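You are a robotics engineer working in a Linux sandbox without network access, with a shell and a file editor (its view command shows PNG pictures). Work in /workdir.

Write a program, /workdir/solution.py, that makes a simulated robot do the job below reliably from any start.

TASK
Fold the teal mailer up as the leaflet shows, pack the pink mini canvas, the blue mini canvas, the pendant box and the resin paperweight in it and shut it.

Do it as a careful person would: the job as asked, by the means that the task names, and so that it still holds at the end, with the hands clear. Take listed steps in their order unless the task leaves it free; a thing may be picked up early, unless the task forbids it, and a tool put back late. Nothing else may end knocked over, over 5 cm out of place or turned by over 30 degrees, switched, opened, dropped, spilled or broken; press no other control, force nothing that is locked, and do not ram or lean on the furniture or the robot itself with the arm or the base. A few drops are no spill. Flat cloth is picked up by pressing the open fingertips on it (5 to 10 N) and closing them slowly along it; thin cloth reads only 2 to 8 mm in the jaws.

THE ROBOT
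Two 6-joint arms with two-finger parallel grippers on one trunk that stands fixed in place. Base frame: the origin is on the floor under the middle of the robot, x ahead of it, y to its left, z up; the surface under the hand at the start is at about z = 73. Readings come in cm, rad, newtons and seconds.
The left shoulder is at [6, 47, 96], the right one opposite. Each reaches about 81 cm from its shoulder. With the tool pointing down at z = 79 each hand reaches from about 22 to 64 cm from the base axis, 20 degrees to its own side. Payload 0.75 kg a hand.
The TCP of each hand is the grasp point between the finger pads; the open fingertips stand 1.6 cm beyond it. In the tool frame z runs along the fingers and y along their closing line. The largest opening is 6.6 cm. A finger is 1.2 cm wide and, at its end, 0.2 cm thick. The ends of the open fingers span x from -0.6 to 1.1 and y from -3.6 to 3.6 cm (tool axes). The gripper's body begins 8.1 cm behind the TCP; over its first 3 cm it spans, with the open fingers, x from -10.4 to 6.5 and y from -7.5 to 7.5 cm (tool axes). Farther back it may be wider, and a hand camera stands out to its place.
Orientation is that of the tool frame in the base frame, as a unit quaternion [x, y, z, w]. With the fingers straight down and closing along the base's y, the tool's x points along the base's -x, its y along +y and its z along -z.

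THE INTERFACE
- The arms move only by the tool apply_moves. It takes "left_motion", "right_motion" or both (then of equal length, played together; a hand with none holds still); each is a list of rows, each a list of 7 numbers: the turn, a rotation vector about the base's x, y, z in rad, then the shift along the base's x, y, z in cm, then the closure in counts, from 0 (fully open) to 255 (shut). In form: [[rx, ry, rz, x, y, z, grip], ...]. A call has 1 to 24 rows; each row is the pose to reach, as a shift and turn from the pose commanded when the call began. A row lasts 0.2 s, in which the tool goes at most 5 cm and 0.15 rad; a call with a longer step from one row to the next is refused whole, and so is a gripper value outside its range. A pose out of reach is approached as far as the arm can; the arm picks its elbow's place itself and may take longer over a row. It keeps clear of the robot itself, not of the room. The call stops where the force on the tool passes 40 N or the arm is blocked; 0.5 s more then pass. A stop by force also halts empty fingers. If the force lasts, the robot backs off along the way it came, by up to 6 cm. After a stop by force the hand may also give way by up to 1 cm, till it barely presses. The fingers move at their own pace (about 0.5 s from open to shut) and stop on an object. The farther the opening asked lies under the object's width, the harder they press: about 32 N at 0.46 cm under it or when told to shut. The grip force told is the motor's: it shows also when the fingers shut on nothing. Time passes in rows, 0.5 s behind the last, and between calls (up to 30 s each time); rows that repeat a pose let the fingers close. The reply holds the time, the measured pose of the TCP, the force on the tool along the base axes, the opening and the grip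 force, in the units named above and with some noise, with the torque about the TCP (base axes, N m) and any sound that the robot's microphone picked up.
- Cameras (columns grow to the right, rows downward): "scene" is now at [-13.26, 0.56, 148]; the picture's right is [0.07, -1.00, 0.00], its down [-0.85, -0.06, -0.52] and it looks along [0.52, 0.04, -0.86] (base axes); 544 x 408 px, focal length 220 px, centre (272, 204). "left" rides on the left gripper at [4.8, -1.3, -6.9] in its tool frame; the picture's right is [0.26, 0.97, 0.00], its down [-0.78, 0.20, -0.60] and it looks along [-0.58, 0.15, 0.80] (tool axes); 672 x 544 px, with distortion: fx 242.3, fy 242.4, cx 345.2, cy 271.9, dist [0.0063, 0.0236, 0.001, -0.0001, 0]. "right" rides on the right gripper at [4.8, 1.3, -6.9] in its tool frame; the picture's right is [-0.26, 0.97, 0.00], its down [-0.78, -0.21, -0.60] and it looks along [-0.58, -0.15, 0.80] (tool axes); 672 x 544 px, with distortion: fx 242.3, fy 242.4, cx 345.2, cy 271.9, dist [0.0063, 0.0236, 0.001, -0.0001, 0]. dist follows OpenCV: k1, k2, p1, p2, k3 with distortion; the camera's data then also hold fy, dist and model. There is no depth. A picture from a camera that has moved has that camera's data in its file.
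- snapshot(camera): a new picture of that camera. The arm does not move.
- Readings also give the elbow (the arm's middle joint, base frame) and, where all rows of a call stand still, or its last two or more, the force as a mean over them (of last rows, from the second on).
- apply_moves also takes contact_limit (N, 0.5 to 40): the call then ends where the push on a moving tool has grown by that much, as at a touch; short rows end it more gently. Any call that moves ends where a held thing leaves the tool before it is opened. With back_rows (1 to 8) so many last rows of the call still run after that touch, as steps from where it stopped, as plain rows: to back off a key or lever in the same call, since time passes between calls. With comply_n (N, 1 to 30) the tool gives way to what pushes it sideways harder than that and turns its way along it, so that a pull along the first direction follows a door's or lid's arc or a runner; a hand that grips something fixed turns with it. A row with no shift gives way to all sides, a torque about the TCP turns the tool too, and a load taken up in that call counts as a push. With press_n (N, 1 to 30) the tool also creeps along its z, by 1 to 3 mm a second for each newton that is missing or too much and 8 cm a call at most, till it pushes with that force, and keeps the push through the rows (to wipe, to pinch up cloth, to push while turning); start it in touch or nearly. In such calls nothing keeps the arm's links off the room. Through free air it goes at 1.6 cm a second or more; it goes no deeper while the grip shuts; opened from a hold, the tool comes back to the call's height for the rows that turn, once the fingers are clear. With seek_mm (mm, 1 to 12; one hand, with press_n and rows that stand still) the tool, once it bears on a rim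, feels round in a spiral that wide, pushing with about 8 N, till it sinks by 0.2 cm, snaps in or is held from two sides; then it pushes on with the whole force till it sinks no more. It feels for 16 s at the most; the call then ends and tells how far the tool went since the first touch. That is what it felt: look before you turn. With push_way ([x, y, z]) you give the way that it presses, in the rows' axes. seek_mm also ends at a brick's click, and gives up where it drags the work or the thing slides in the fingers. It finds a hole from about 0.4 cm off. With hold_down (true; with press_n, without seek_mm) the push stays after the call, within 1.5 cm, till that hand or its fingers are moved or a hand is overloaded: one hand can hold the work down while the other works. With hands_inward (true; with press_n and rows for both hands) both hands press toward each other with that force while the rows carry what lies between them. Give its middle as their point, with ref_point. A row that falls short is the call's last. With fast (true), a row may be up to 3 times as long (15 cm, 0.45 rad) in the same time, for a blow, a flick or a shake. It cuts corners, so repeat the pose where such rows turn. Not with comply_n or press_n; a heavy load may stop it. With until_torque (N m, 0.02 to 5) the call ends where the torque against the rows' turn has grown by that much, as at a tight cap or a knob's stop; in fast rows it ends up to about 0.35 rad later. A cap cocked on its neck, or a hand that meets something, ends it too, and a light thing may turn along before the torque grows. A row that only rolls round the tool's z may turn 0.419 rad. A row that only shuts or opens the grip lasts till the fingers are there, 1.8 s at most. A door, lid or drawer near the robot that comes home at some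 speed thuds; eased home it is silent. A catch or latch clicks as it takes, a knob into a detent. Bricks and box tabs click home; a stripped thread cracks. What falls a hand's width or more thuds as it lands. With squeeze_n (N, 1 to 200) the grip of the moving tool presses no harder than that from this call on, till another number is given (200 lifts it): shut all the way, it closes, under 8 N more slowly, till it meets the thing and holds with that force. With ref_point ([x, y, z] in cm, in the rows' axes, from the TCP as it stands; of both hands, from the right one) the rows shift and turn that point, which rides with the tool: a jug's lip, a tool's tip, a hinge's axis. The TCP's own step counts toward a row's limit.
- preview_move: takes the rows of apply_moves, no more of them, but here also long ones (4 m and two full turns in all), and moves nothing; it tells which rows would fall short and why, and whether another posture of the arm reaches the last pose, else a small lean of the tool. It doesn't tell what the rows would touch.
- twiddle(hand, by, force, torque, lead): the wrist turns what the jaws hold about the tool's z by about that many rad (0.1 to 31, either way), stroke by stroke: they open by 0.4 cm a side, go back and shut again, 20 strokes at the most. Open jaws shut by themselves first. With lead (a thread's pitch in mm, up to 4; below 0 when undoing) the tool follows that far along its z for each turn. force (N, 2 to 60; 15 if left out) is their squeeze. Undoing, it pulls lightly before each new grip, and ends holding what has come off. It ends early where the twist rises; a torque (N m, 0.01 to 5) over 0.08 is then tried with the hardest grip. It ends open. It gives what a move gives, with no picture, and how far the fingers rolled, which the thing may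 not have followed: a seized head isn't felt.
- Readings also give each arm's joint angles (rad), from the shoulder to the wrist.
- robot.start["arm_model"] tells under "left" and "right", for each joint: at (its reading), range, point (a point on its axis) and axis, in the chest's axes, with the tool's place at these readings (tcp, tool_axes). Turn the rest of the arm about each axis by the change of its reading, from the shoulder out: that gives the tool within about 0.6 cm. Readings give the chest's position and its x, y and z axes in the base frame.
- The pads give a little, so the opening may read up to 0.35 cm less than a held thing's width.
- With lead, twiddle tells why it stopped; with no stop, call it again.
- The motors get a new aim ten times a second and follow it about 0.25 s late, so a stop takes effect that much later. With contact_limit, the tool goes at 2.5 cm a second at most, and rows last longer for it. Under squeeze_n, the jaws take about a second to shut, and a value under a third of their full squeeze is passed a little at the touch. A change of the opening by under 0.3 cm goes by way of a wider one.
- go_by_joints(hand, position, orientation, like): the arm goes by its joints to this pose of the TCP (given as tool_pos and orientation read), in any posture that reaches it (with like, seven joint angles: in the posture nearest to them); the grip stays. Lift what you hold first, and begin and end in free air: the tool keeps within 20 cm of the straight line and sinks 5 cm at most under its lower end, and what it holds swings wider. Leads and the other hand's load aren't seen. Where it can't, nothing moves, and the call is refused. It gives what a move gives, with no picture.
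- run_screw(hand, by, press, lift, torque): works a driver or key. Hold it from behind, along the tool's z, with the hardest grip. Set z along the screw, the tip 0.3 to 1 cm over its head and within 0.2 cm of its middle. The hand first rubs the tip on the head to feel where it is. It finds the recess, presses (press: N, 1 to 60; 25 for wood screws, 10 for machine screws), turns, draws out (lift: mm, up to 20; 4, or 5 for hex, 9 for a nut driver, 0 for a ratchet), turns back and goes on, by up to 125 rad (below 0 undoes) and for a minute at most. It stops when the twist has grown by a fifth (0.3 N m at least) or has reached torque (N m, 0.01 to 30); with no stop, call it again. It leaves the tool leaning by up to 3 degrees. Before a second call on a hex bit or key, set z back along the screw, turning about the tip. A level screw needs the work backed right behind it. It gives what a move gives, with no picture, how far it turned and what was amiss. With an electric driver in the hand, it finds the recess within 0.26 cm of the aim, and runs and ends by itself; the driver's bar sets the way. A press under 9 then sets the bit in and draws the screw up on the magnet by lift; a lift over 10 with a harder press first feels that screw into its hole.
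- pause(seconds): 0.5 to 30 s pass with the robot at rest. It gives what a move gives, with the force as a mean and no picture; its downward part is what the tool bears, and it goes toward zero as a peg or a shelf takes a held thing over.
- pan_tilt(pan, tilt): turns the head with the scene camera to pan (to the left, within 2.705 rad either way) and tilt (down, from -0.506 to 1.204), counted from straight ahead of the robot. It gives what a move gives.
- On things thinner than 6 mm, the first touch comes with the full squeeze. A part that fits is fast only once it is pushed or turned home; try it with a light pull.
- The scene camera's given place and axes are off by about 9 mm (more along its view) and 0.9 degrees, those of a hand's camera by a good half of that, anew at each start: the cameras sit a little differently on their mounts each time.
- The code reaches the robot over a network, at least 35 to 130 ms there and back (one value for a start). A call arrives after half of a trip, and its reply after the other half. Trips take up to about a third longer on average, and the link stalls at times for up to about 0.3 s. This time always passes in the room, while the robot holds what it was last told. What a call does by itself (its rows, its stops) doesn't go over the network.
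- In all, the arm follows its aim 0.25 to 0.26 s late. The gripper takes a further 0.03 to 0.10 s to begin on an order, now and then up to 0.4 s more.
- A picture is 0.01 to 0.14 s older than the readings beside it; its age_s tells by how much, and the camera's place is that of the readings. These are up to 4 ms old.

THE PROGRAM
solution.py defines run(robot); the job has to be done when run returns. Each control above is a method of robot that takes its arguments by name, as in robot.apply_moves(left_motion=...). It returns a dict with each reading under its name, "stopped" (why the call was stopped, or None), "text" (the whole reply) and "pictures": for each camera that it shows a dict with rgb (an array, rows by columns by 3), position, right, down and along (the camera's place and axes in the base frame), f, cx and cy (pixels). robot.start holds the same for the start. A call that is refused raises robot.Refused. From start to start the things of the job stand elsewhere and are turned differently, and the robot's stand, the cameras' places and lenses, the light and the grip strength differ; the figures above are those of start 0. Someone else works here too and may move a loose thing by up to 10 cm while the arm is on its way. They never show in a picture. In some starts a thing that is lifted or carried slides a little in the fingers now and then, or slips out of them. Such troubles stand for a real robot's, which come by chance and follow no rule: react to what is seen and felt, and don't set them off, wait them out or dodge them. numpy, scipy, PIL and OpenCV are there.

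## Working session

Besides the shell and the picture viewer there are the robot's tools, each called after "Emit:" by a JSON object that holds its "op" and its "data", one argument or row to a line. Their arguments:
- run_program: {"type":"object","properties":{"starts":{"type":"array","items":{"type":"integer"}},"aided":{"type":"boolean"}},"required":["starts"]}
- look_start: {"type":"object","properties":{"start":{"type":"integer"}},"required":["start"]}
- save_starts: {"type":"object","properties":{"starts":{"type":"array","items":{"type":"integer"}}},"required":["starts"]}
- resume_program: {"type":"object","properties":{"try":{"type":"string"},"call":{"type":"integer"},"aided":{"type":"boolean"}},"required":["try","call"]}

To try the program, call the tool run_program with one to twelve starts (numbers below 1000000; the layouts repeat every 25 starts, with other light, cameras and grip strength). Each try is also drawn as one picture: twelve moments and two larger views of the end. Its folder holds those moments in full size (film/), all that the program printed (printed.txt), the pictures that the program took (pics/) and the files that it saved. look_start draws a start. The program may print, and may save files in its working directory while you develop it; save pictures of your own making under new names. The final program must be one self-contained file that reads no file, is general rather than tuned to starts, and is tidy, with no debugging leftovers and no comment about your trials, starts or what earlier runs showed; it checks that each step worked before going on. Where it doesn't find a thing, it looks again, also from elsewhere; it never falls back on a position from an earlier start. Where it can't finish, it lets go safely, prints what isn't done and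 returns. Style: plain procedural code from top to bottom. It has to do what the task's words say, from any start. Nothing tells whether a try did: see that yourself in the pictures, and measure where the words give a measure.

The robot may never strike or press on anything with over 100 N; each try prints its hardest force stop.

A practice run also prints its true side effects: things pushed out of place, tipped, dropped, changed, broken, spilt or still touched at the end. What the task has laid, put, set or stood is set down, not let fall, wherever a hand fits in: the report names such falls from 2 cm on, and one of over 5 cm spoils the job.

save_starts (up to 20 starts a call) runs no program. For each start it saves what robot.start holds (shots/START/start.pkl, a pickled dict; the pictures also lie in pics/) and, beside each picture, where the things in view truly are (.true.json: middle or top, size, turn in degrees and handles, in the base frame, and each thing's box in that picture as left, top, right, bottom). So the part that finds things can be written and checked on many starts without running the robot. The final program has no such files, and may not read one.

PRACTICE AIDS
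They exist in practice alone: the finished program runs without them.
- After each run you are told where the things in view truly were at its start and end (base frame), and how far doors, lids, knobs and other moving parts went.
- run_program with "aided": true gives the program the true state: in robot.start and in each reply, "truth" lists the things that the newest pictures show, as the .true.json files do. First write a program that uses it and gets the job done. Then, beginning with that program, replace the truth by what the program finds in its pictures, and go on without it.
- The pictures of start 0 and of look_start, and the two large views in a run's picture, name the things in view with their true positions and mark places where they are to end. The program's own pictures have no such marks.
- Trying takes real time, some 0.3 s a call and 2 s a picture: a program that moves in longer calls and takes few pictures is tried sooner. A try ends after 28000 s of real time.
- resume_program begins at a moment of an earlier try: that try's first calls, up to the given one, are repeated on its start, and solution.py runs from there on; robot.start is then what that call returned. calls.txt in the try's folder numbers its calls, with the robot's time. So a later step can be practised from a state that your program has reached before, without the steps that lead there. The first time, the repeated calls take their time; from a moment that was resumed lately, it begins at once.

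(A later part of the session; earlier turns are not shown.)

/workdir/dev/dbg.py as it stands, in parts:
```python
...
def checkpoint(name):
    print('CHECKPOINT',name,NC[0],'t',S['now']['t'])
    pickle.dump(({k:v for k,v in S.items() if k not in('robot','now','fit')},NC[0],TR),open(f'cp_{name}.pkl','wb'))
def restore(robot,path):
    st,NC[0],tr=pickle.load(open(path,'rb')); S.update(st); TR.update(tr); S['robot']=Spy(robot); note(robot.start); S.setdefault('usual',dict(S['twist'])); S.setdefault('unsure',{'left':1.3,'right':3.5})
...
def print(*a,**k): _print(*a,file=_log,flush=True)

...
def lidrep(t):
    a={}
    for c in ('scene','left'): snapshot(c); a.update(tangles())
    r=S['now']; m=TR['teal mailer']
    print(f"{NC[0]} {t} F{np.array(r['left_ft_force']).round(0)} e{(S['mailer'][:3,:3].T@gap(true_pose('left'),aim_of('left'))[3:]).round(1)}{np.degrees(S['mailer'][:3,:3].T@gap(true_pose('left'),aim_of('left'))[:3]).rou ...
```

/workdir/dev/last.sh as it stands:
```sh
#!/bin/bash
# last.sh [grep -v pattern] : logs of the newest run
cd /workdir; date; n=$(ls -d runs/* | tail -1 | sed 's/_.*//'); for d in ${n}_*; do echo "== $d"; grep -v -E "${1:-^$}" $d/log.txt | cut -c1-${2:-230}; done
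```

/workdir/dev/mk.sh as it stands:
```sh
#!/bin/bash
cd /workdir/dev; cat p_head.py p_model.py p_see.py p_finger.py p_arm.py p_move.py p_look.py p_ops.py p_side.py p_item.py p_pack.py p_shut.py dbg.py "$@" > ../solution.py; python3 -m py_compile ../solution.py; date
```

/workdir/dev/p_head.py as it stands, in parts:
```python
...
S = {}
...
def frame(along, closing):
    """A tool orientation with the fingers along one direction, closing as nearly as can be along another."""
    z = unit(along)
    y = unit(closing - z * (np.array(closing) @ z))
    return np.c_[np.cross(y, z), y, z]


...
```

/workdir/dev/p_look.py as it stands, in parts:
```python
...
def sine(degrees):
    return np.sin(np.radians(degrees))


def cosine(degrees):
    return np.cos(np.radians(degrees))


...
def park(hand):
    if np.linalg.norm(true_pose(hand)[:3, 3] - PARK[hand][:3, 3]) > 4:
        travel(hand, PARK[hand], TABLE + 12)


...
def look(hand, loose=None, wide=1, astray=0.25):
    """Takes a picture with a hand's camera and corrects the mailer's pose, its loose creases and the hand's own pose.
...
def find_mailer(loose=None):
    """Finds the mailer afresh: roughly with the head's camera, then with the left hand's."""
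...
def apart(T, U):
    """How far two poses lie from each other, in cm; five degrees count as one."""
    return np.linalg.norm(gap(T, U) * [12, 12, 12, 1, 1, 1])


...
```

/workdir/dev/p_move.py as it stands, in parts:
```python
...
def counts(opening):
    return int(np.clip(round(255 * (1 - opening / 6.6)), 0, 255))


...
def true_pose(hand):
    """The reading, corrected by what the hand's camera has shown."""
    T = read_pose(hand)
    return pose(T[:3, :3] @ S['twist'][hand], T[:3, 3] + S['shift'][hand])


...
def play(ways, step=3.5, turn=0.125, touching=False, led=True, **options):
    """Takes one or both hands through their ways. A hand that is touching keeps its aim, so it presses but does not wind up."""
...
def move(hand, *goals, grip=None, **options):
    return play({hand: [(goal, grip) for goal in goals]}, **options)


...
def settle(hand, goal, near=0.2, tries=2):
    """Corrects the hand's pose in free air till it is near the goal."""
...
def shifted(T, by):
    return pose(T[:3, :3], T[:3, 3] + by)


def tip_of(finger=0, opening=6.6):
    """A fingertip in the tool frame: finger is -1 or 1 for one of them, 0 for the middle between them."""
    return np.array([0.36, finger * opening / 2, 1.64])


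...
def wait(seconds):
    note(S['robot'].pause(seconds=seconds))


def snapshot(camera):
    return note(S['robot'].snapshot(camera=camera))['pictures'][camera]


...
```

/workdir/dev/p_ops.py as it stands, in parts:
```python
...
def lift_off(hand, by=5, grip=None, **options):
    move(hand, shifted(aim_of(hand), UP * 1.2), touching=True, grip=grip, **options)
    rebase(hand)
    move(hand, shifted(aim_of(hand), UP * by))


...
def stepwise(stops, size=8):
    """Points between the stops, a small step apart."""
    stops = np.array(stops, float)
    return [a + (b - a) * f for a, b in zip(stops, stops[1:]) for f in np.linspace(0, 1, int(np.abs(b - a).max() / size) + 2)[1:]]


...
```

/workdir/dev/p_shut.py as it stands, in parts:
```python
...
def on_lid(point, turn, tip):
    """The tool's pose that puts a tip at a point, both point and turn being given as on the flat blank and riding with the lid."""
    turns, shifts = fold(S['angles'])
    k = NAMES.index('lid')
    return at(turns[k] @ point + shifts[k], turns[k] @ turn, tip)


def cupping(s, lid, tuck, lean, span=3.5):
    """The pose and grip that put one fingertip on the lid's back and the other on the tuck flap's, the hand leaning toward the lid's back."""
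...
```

Emit:
{"op": "resume_program", "data": {
  "try": "081_start14",
  "call": 563,
  "aided": true
}}

```text
start 14: the program ran to its end; ended at 1071 s after 114 calls; force stops 3, the hardest at 49 N; side effects: mailer flap is still touched; picture: runs/082_start14/film.png
truly, at the start (base frame, cm): teal mailer middle [38.6, 31.0, 73.1], turned -27.0 degrees; pink mini canvas middle [28.1, -7.0, 74.9], turned -15.0 degrees; teal mailer inside top [38.8, 31.3, 73.3], turned -27.0 degrees; blue mini canvas middle [36.0, -9.1, 74.9], turned -22.0 degrees; pendant box middle [31.6, 3.4, 75.0], turned -25.0 degrees; resin paperweight middle [39.5, 1.3, 75.0], turned -19.0 degrees; order board middle [33.8, -2.6, 73.5], turned -19.0 degrees; teal mailer left outer wall middle [27.3, 36.8, 73.1], turned to -0.0 degrees (shut 90.0, open 0.0); teal mailer back wall middle [42.6, 38.8, 73.1], turned to -0.0 degrees (shut 90.0, open 0.0); teal mailer front wall middle [34.6, 23.2, 73.1], turned to 0.0 degrees (shut 90.0, open 0.0); teal mailer left wall top middle [24.4, 38.3, 73.1], turned to -0.0 degrees (shut 90.0, open 0.0); teal mailer left back ear middle [31.8, 44.2, 73.1], turned to 0.0 degrees (shut 90.0, open 0.0); teal mailer left front ear middle [23.9, 28.8, 73.1], turned to -0.0 degrees (shut 90.0, open 0.0); teal mailer left inner wall middle [21.6, 39.7, 73.1], turned to 0.0 degrees (shut 90.0, open 0.0); teal mailer right outer wall middle [50.0, 25.2, 73.1], turned to -0.0 degrees (shut 90.0, open 0.0); teal mailer lid middle [46.6, 46.5, 73.1], turned to -0.0 degrees (shut 90.0, open 0.0)
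truly, at the end (base frame, cm): teal mailer middle [40.9, 31.3, 74.0], turned -25.0 degrees; pink mini canvas middle [37.8, 32.1, 75.0], turned 154.0 degrees; teal mailer inside top [41.1, 31.6, 74.1], turned -25.0 degrees; blue mini canvas middle [28.9, 16.0, 74.3], turned -31.0 degrees; pendant box middle [31.6, 3.4, 75.0], turned -25.0 degrees; resin paperweight middle [39.5, 1.3, 75.0], turned -19.0 degrees; teal mailer tuck flap middle [41.1, 31.7, 90.5], turned to 56.2 degrees (shut 90.0, open 0.0); teal mailer lid middle [42.9, 35.6, 84.4], turned to 25.3 degrees (shut 90.0, open 0.0); teal mailer left lid wing middle [33.9, 37.5, 83.8], turned to 84.5 degrees (shut 90.0, open 0.0); teal mailer right lid wing middle [50.0, 30.0, 83.8], turned to 86.4 degrees (shut 90.0, open 0.0); teal mailer left wall top middle [32.6, 36.0, 79.8], turned to 87.2 degrees (shut 90.0, open 0.0); teal mailer right wall top middle [49.9, 28.0, 79.8], turned to 82.7 degrees (shut 90.0, open 0.0); teal mailer front wall middle [38.5, 26.1, 77.7], turned to 84.5 degrees (shut 90.0, open 0.0); teal mailer back wall middle [43.5, 36.9, 76.0], turned to 91.3 degrees (shut 90.0, open 0.0); teal mailer right inner wall middle [49.4, 27.8, 77.0], turned to 96.6 degrees (shut 90.0, open 0.0); teal mailer left outer wall middle [32.1, 35.8, 76.9], turned to 89.5 degrees (shut 90.0, open 0.0)
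truly, parts that move: teal mailer left outer wall turns from 90 (shut) to 0 (open) degrees: -0 at the start, -0 to 89.6 on the way, 89.5 at the end; teal mailer back wall turns from 90 (shut) to 0 (open) degrees: -0 at the start, -0 to 91.3 on the way, 91.3 at the end; teal mailer front wall turns from 90 (shut) to 0 (open) degrees: 0 at the start, 0 to 87.8 on the way, 84.5 at the end; teal mailer left wall top turns from 90 (shut) to 0 (open) degrees: -0 at the start, -0 to 87.2 on the way, 87.2 at the end; teal mailer left back ear turns from 90 (shut) to 0 (open) degrees: 0 at the start, 0 to 89.5 on the way, 89.5 at the end; teal mailer left front ear turns from 90 (shut) to 0 (open) degrees: -0 at the start, -0 to 89.5 on the way, 89.5 at the end; teal mailer left inner wall turns from 90 (shut) to 0 (open) degrees: 0 at the start, 0 to 97.5 on the way, 92.1 at the end; teal mailer right outer wall turns from 90 (shut) to 0 (open) degrees: -0 at the start, -0 to 90.4 on the way, 89.6 at the end
```

```bash
/workdir/dev/last.sh '^$' 220
```

```text
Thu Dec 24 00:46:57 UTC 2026
== runs/082_start14
carry 1 177.23307150655342 0.5128582848364517
565 look0 l ok 37/86 err [0.13 0.48] -2.6  tw[ 0.2 -1.  -0.1] sh[-0.  -0.   0.2] 0.1s
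567 taken l [-2.4 -6.   2.9] F[-8.  4.  4.] w0.2 | [40.1, 27.2, 73.2] y95 t0 back=85 bearL=90 fearL=90 front=86 innerL=98 outerL=90 outerR=90 topL=82 topR=83
573 look1 l ok 37/86 err [ 0.24 -0.39] -2.6  tw[-0.7  0.3 -0. ] sh[-0.  -0.  -0.1] 0.1s
576 look2 r FAIL 12/271 err [ 0.24 -0.39] -2.6  tw[-1.8  0.7  2.5] sh[-1.1 -0.4 -0.7] 0.1s
581 pin 1.3 [ 63.  62.  66.  -1. -21.   1.] r [ 7.5 -2.   7. ] F[ -7. -12.  12.] w0.0 | [43.1, 25.9, 73.1] y-87 t0 fearL=90 fearR=90 front=88 innerL=98 outerL=90 outerR=90 topL=82 topR=83 wingR=86
wingL -1 -60.0 0.20314990124985088
  joints 583 left [ -17.   24.    0.   80. -123.  -99.   76.] -> [ -17.   24.    0.   80. -123.  -98.   76.] t 914.9 919.3
585 look3 l FAIL 76/235 err [ 0.24 -0.39] -2.6 lid=-8(0) wingL=0(-1) tw[ 0.7 -2.6 -1.7] sh[0.  0.  0.4] 0.1s
586 look4 l ok 81/201 err [-4.13 -3.14] -6.0 lid=-9(0) wingL=0(-1) tw[ 0.8 -3.5 -1. ] sh[0.  0.  0.2] 0.1s
588 look5 l ok 97/159 err [-2.2 -0.2] -4.0 lid=-0 wingL=-2(-1) tw[-0.1 -2.1  1.4] sh[-0.  -0.   0.2] 0.1s
592 pinched F[7. 1. 2.] e[ 0.  -0.1 -0.1][-0. -0. -0.] w0.20 | [43.0, 25.9, 73.1] y-87 t0 front=87.8 wingL=-0.7 wingR=86.3
596 peak F[-9. 15. 11.] e[-0.8  0.4  1.1][-1.  2.  1.] w0.20 | [42.0, 26.0, 73.1] y-81 t0 back=84.6 front=87.8 lid=-3.4 tuck=-5.4 wingL=141.0 wingR=86.3
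602 left F[10. -4. -4.] e[0. 0. 0.][-0.  0.  0.] w3.99 | [42.2, 25.9, 73.1] y-82 t0 back=84.0 front=87.8 lid=-1.4 tuck=-1.2 wingL=83.9 wingR=86.3
606 look6 l ok 41/96 err [-0.7  -0.85] -5.2 lid=-2(-1) wingL=88(84) tw[ 0.8  2.3 -0.6] sh[-0.   0.  -0.4] 0.2s
True
CHECKPOINT wingL 606 t 973.4
carry -1 59.21632717322214 0.17726678022513856
  joints 608 left [ 37.  -5.   0.  98.  -2.  81. -49.] -> [ 36.  -5.   0.  99.  -2.  81. -49.] t 975.4 978.8
610 look7 l ok 79/152 err [ 0.12 -0.32] -3.2  tw[-0.6 -0.4  0.2] sh[-0. -0.  0.] 0.1s
613 taken l [-2.3 -6.   3. ] F[ 6. -4.  0.] w0.2 | [42.3, 25.8, 73.2] y-82 t0 back=84 fearL=90 fearR=90 front=88 innerL=98 innerR=96 outerL=90 outerR=90 topL=82 topR=83
618 look8 l ok 83/167 err [ 0.39 -0.27] -2.1  tw[0.2 0.4 0. ] sh[-0.  -0.  -0.1] 0.1s
True
CHECKPOINT stationT 618 t 990.2
tuck -1 0 0.1518304301373847
620 look9 l ok 110/126 err [0.08 0.35] -0.5 lid=-1(-1) tuck=-2(-1) tw[ 1.2 -0.8  0.2] sh[ 0. -0.  0.] 0.2s
624 pinched F[-12.   1.   0.] e[-0.1  0.  -0. ][ 0.  0. -0.] w0.20 | [42.7, 33.3, 73.2] y-25 t0 back=84.0 lid=-0.9 tuck=-0.8 wingL=83.9 wingR=86.2
628 peak F[-6.  5.  8.] e[-0.2 -0.2  0.2][ 1.  1. -2.] w0.20 | [42.7, 36.0, 73.2] y-25 t0 back=84.0 front=87.8 lid=7.3 tuck=106.1 wingL=83.9 wingR=86.2
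634 left F[ 0.  2. -7.] e[ 0. -0.  0.][0. 0. 0.] w3.99 | [42.9, 35.3, 73.1] y-24 t0 back=84.0 front=87.8 lid=0.9 tuck=53.1 wingL=83.9 wingR=86.2
True
635 look10 l ok 81/149 err [ 0.84 -0.72] -2.2 tuck=54(53) lid=-0(1) tw[1.8 0.7 0.9] sh[-0.  -0.  -0.2] 0.3s
True
CHECKPOINT tuck 635 t 1011.1
637 look11 l ok 129/130 err [-0.58  0.02] -0.7 tuck=52(53) lid=-0(1) tw[ 0.4 -0.7  0.4] sh[ 0.  -0.   0.3] 0.1s
CHECKPOINT poised 637 t 1015.6
639 look12 l ok 107/145 err [-0.76  0.21] -0.9 tuck=52(53) lid=-0(1) tw[ 0.2 -0.1 -0.1] sh[ 0.  -0.   0.3] 0.1s
643 cup 0 80 30 F[ 0. -2.  6.] e[-0. -0. -0.][-0. -1.  0.] w4.95 | [42.9, 35.3, 73.1] y-24 t0 back=84.0 lid=2.2 tuck=74.3 wingL=83.9 wingR=86.2
CHECKPOINT cup0 643 t 1020.1
646 cup 7 108 38 F[2. 2. 9.] e[-0.1 -0.1  0. ][-0. -0.  1.] w4.55 | [42.8, 35.3, 73.1] y-24 t0 back=84.1 lid=10.0 tuck=102.9 wingL=83.9 wingR=86.2
CHECKPOINT cup1 646 t 1022.3
649 cup 40 108 42 F[11. -2.  3.] e[0.  0.2 0.6][ 0. -1. -1.] w5.15 | [42.6, 35.0, 73.2] y-24 t0 back=91.3 front=87.7 lid=24.2 tuck=116.9 wingL=83.9 wingR=86.2
CHECKPOINT cup2 649 t 1025.4
652 cup 62 108 42 F[ 3. -2.  9.] e[-0.1  0.   0.3][ 0. -0. -2.] w4.82 | [42.2, 35.1, 73.1] y-24 t0 back=91.3 front=87.7 lid=49.8 tuck=123.6 wingL=87.8 wingR=87.8
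CHECKPOINT cup3 652 t 1028.6
655 cup 72 108 42 F[-4.  4.  6.] e[-0.2  0.1  0.3][ 1. -0. -1.] w4.82 | [42.1, 35.5, 73.1] y-23 t0 back=91.3 front=87.7 lid=62.0 tuck=123.1 wingL=88.2 wingR=88.2
CHECKPOINT cup4 655 t 1030.1
658 cup 80 104 42 F[-3.  4.  4.] e[-0.2  0.3  0.2][ 1.  1. -1.] w4.82 | [42.1, 35.8, 73.1] y-24 t0 back=91.3 front=87.2 lid=72.3 tuck=121.5 wingL=88.5 wingR=88.5
CHECKPOINT cup5 658 t 1032.2
  STOP 659 stopped in row 5 (left hand): the force on the tool passed its limit at 40 N (the readings are from after the stop); the commanded
661 opened F[ 3. -8.  5.] e[ 0.  0. -0.][ 0. -0.  0.] w6.34 | [41.9, 35.4, 74.1] y-24 t9 back=91.3 front=85.1 lid=62.7 tuck=110.9 wingL=88.2 wingR=88.2
  STOP 662 stopped in row 7 (left hand): the force on the tool passed its limit at 49 N (the readings are from after the stop); the commanded
664 88 F[-8.  8.  3.] e[ 0. -0. -0.][0. 0. 0.] w6.60 | [41.7, 33.8, 73.1] y-23 t0 back=91.3 front=84.6 lid=44.0 tuck=73.5 wingL=87.4 wingR=87.5
  STOP 665 stopped in row 4 (left hand): the force on the tool passed its limit at 47 N (the readings are from after the stop); the commanded
667 100 F[-2.  1.  4.] e[-0. -0. -0.][ 0.  0. -0.] w6.60 | [41.8, 33.7, 73.2] y-23 t1 front=84.6 lid=40.0 tuck=72.3 wingL=86.8 wingR=86.9
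CHECKPOINT pressed 667 t 1037.7
670 waited F[0. 0. 3.] e[ 0. -0.  0.][ 0. -0. -0.] w6.60 | [41.8, 33.7, 73.1] y-23 t0 front=84.5 lid=39.1 tuck=72.7 wingL=86.7 wingR=86.7
674 off F[-1.  1. -8.] e[ 0.  0. -0.][0. 0. 0.] w6.60 | [41.0, 31.9, 73.8] y-25 t6 back=91.3 front=84.5 lid=25.4 tuck=56.9 wingL=84.6 wingR=86.4
677 later F[ 4. -2. -5.] e[ 0.1 -0.1  0.4][-0. -0. -0.] w6.60 | [40.9, 31.3, 74.0] y-25 t8 back=91.3 front=84.5 lid=25.3 tuck=56.2 wingL=84.5 wingR=86.4
CHECKPOINT off 677 t 1071.2
```

```bash
cd /workdir/dev; cat mont.py; ls ../runs/082_start14/pics | grep png | tail -24 | tr '\n' ' '; ls ../runs/082_start14/film
```

```text
import sys,glob
from PIL import Image, ImageDraw
# usage: mont.py cols scale files...
cols=int(sys.argv[1]); sc=float(sys.argv[2]); fs=sys.argv[3:]
ims=[]
for f in fs:
    im=Image.open(f).convert('RGB')
    if ('left' in f.split('/')[-1] or 'right' in f.split('/')[-1]): im=im.rotate(180)
    im=im.resize((int(im.width*sc),int(im.height*sc)),Image.LANCZOS); ImageDraw.Draw(im).text((3,3),f.split('/')[-1],fill=(255,255,0)); ims.append(im)
w=max(i.width for i in ims);h=max(i.height for i in ims)
W=Image.new('RGB',(w*cols,h*((len(ims)+cols-1)//cols)))
for i,im in enumerate(ims): W.paste(im,(i%cols*w,i//cols*h))
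W.save('/workdir/dev/m.png')
703_scene.png 704_left.png 706_scene.png 707_left.png 709_scene.png 710_left.png 712_scene.png 713_left.png 715_scene.png 716_left.png 718_scene.png 719_left.png 721_scene.png 722_left.png 724_scene.png 725_left.png 727_scene.png 728_left.png 730_scene.png 731_left.png 734_scene.png 735_left.png 737_scene.png 738_left.png 00_794s.png
01_889s.png
02_934s.png
03_996s.png
04_1011s.png
05_1022s.png
06_1026s.png
07_1030s.png
08_1034s.png
09_1038s.png
10_1061s.png
11_1071s.png
```

View /workdir/runs/082_start14/film.png

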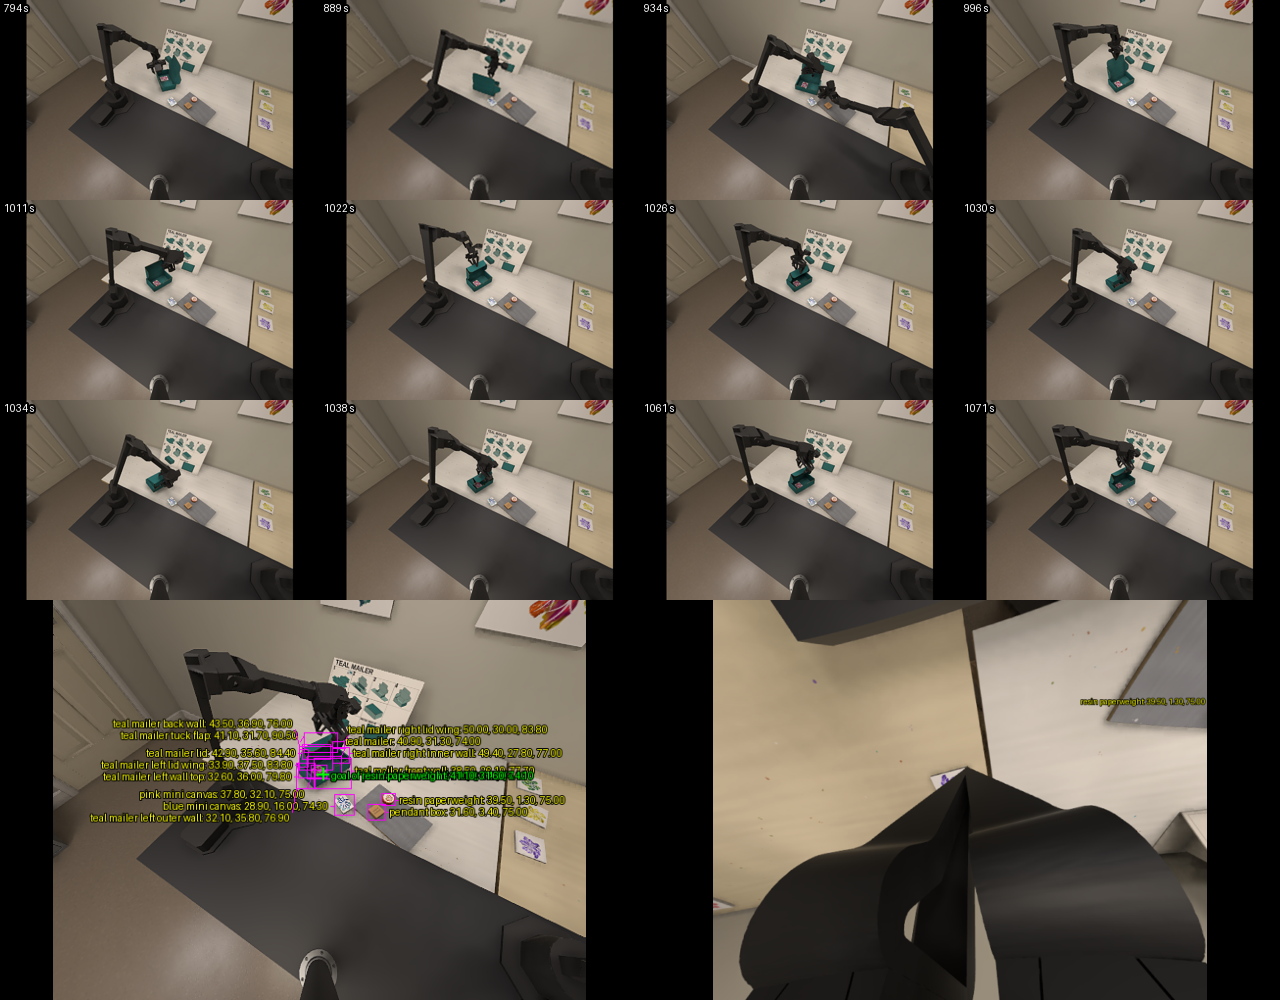

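```bash
cd /workdir/dev; cat > l6.py <<'E'
def shut_lid(s):
    lid,tuck=S['angles']['lid'],S['angles']['tuck']
    st=[(lid,tuck-10,25),(lid,80,30),(lid+8,108,38),(40,108,42),(62,108,42),(72,108,42),(80,104,42)]
    T=cupping(s,*st[0])[0]
    move('left',shifted(T,-1.5*T[:3,2]),grip=cupping(s,*st[0])[1]); look('left',{'tuck':4,'lid':3},1)
    T=cupping(s,*st[0])[0]
    settle('left',shifted(T,-0.3*T[:3,2]),0.15)
    play({'left':[cupping(s,*c) for c in [st[0]]+stepwise(st[:3],5)]},touching=True,step=1.2,turn=0.07); lidrep('cupped')
    way=[]
    for back,*c in stepwise([(S['angles']['back'],*st[2]),(90,24,108,42),(90,66,108,42),(90,75,104,42)],5):
        S['angles']['back']=back; way.append(cupping(s,*c))
    play({'left':way[:-2]},touching=True,step=1.2,turn=0.07); lidrep('entry')
    play({'left':way[-2:]},touching=True,step=1.2,turn=0.07); lidrep('in'); checkpoint('in')
    def on_top(lid,lean,w):
        S['angles']['lid']=lid
        return on_lid(np.array([0,19.1,-0.14]),frame([0,-cosine(lean),sine(lean)],s*np.array([0,sine(lean),cosine(lean)])),tip_of(-s,w)),counts(w)
    play({'left':[on_top(*c) for c in stepwise([(75,42,4.8),(77,56,4.8),(79,70,5.6),(81,80,6.6)],4)]},touching=True,step=1.2,turn=0.07); lidrep('leaned')
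    play({'left':[on_top(88,86,6.6),on_top(94,88,6.6)]},touching=True,step=1,turn=0.07); lidrep('94')
    play({'left':[on_top(100,90,6.6)]},touching=True,step=1,turn=0.07); lidrep('100'); checkpoint('pressed')
    wait(24); lidrep('waited')
    lift_off('left',8); lidrep('off'); wait(20); lidrep('later'); checkpoint('off')
def run(robot):
    restore(robot,'/workdir/runs/082_start14/cp_poised.pkl')
    s=min((1,-1),key=lambda s:apart(cupping(s,0,43,25)[0],true_pose('left'))); print(s)
    shut_lid(s)
    S['angles'].update(lid=90,tuck=90,wingL=90,wingR=90)
    print(find_mailer({'lid':30})); park('left'); snapshot('scene')
E
./mk.sh l6.py
```

```text
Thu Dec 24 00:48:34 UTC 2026
```

Emit:
{"op": "resume_program", "data": {
  "try": "082_start14",
  "call": 637,
  "aided": true
}}

```text
start 14: the program ran to its end; ended at 1096 s after 40 calls; force stops 0; side effects: blue mini canvas was let fall 3 cm into its place; picture: runs/083_start14/film.png
truly, at the start (base frame, cm): teal mailer middle [38.6, 31.0, 73.1], turned -27.0 degrees; pink mini canvas middle [28.1, -7.0, 74.9], turned -15.0 degrees; teal mailer inside top [38.8, 31.3, 73.3], turned -27.0 degrees; blue mini canvas middle [36.0, -9.1, 74.9], turned -22.0 degrees; pendant box middle [31.6, 3.4, 75.0], turned -25.0 degrees; resin paperweight middle [39.5, 1.3, 75.0], turned -19.0 degrees; order board middle [33.8, -2.6, 73.5], turned -19.0 degrees; teal mailer left outer wall middle [27.3, 36.8, 73.1], turned to -0.0 degrees (shut 90.0, open 0.0); teal mailer back wall middle [42.6, 38.8, 73.1], turned to -0.0 degrees (shut 90.0, open 0.0); teal mailer front wall middle [34.6, 23.2, 73.1], turned to 0.0 degrees (shut 90.0, open 0.0); teal mailer left wall top middle [24.4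, 38.3, 73.1], turned to -0.0 degrees (shut 90.0, open 0.0); teal mailer left back ear middle [31.8, 44.2, 73.1], turned to 0.0 degrees (shut 90.0, open 0.0); teal mailer left front ear middle [23.9, 28.8, 73.1], turned to -0.0 degrees (shut 90.0, open 0.0); teal mailer left inner wall middle [21.6, 39.7, 73.1], turned to 0.0 degrees (shut 90.0, open 0.0); teal mailer right outer wall middle [50.0, 25.2, 73.1], turned to -0.0 degrees (shut 90.0, open 0.0); teal mailer lid middle [46.6, 46.5, 73.1], turned to -0.0 degrees (shut 90.0, open 0.0)
truly, at the end (base frame, cm): blue mini canvas middle [28.9, 16.0, 74.3], turned -31.0 degrees; pendant box middle [31.6, 3.4, 75.0], turned -25.0 degrees; resin paperweight middle [39.5, 1.3, 75.0], turned -19.0 degrees; teal mailer left wall top middle [33.9, 39.1, 78.9], turned to 93.7 degrees (shut 90.0, open 0.0); teal mailer left lid wing middle [34.7, 38.8, 76.6], turned to 88.9 degrees (shut 90.0, open 0.0); teal mailer left outer wall middle [33.6, 39.2, 76.1], turned to 89.5 degrees (shut 90.0, open 0.0); teal mailer left inner wall middle [34.3, 38.9, 76.1], turned to 85.5 degrees (shut 90.0, open 0.0); purple poured coaster middle [46.5, -50.5, 73.4], turned -86.0 degrees; teal mailer back wall middle [45.0, 40.8, 76.1], turned to 91.3 degrees (shut 90.0, open 0.0); teal mailer left front ear middle [32.6, 35.8, 76.1], turned to 89.5 degrees (shut 90.0, open 0.0); teal mailer lid middle [42.8, 35.5, 78.7], turned to 91.0 degrees (shut 90.0, open 0.0); teal mailer tuck flap middle [40.6, 30.2, 75.9], turned to 88.5 degrees (shut 90.0, open 0.0); teal mailer front wall middle [40.4, 29.8, 76.0], turned to 85.1 degrees (shut 90.0, open 0.0); teal mailer right wall top middle [51.5, 31.8, 79.0], turned to 82.6 degrees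 (shut 90.0, open 0.0)
truly, parts that move: teal mailer left outer wall turns from 90 (shut) to 0 (open) degrees: -0 at the start, -0 to 89.5 on the way, 89.5 at the end; teal mailer back wall turns from 90 (shut) to 0 (open) degrees: -0 at the start, -0 to 91.3 on the way, 91.3 at the end; teal mailer front wall turns from 90 (shut) to 0 (open) degrees: 0 at the start, 0 to 87.8 on the way, 85.1 at the end; teal mailer left wall top turns from 90 (shut) to 0 (open) degrees: -0 at the start, -0 to 93.8 on the way, 93.7 at the end; teal mailer left back ear turns from 90 (shut) to 0 (open) degrees: 0 at the start, 0 to 89.5 on the way, 89.5 at the end; teal mailer left front ear turns from 90 (shut) to 0 (open) degrees: -0 at the start, -0 to 89.5 on the way, 89.5 at the end; teal mailer left inner wall turns from 90 (shut) to 0 (open) degrees: 0 at the start, 0 to 97.5 on the way, 85.5 at the end; teal mailer right outer wall turns from 90 (shut) to 0 (open) degrees: -0 at the start, -0 to 90.4 on the way, 89.6 at the end
```

```bash
/workdir/dev/last.sh '^$' 220
```

```text
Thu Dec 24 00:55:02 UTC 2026
== runs/083_start14
-1
639 look0 l ok 109/147 err [-0.63  0.24] -0.8 tuck=52(53) lid=0(1) tw[ 0.1 -0.1 -0. ] sh[ 0.  -0.   0.3] 0.1s
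643 cupped F[3. 1. 9.] e[-0.1 -0.1  0.2][-1. -0.  0.] w4.52 | [43.0, 35.3, 73.1] y-24 t0 back=84.1 front=87.7 lid=9.3 tuck=99.3 wingL=83.7 wingR=86.0
647 entry F[-3. -0.  6.] e[-0.3  0.1  0.1][ 1.  1. -1.] w4.72 | [42.6, 36.3, 73.1] y-24 t0 back=91.3 front=87.7 lid=67.0 tuck=106.6 wingL=88.3
650 in F[-12.   8.  20.] e[-0.2  0.2  1. ][ 1.  1. -2.] w4.69 | [42.7, 36.6, 73.2] y-23 t0 back=91.3 front=86.3 lid=71.0 tuck=99.8 wingL=88.4
CHECKPOINT in 650 t 1031.3
653 leaned F[10. -5. -1.] e[-0.3  0.2  0.5][ 1. -0. -1.] w6.60 | [42.7, 36.6, 73.2] y-23 t0 back=91.3 front=85.0 lid=76.6 tuck=97.3 wingL=88.6
656 94 F[-2.  0. 14.] e[-0.4  0.2  0.5][ 0. -0. -1.] w6.60 | [42.4, 35.5, 73.1] y-22 t0 back=91.3 front=85.0 lid=91.0 tuck=88.4 wingL=88.9 wingR=89.0
659 100 F[-19.   9.  27.] e[0.  0.1 1.2][ 0. -1. -0.] w6.60 | [42.6, 35.5, 73.1] y-22 t0 back=91.3 front=85.0 lid=91.0 tuck=88.4 wingL=88.9 wingR=89.0
CHECKPOINT pressed 659 t 1037.0
662 waited F[-10.   4.  27.] e[0.2 0.1 1.2][ 1. -1. -0.] w6.60 | [42.6, 35.5, 73.1] y-22 t0 back=91.3 front=85.1 lid=91.0 tuck=88.4 wingL=88.9 wingR=89.0
666 off F[-1.  1. -8.] e[ 0. -0.  0.][0. 0. 0.] w6.60 | [42.7, 35.4, 73.1] y-22 t0 back=91.3 front=85.1 lid=91.0 tuck=88.5 wingL=88.9 wingR=89.0
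669 later F[ 3. -2. -5.] e[ 0.2 -0.1  0.5][-0. -1. -0.] w6.60 | [42.7, 35.4, 73.1] y-22 t0 back=91.3 front=85.1 lid=91.0 tuck=88.5 wingL=88.9 wingR=89.0
CHECKPOINT off 669 t 1084.5
674 look1 l ok 128/155 err [-0.02 -0.15] 178.3 lid=80(91) tw[ 0.3  1.7 -0. ] sh[ 0.   0.  -0.1] 0.1s
675 look2 l ok 126/154 err [-0.15 -0.21] 178.9 lid=79(91) tw[0.2 0.3 0.2] sh[ 0.   0.  -0.1] 0.2s
True
```

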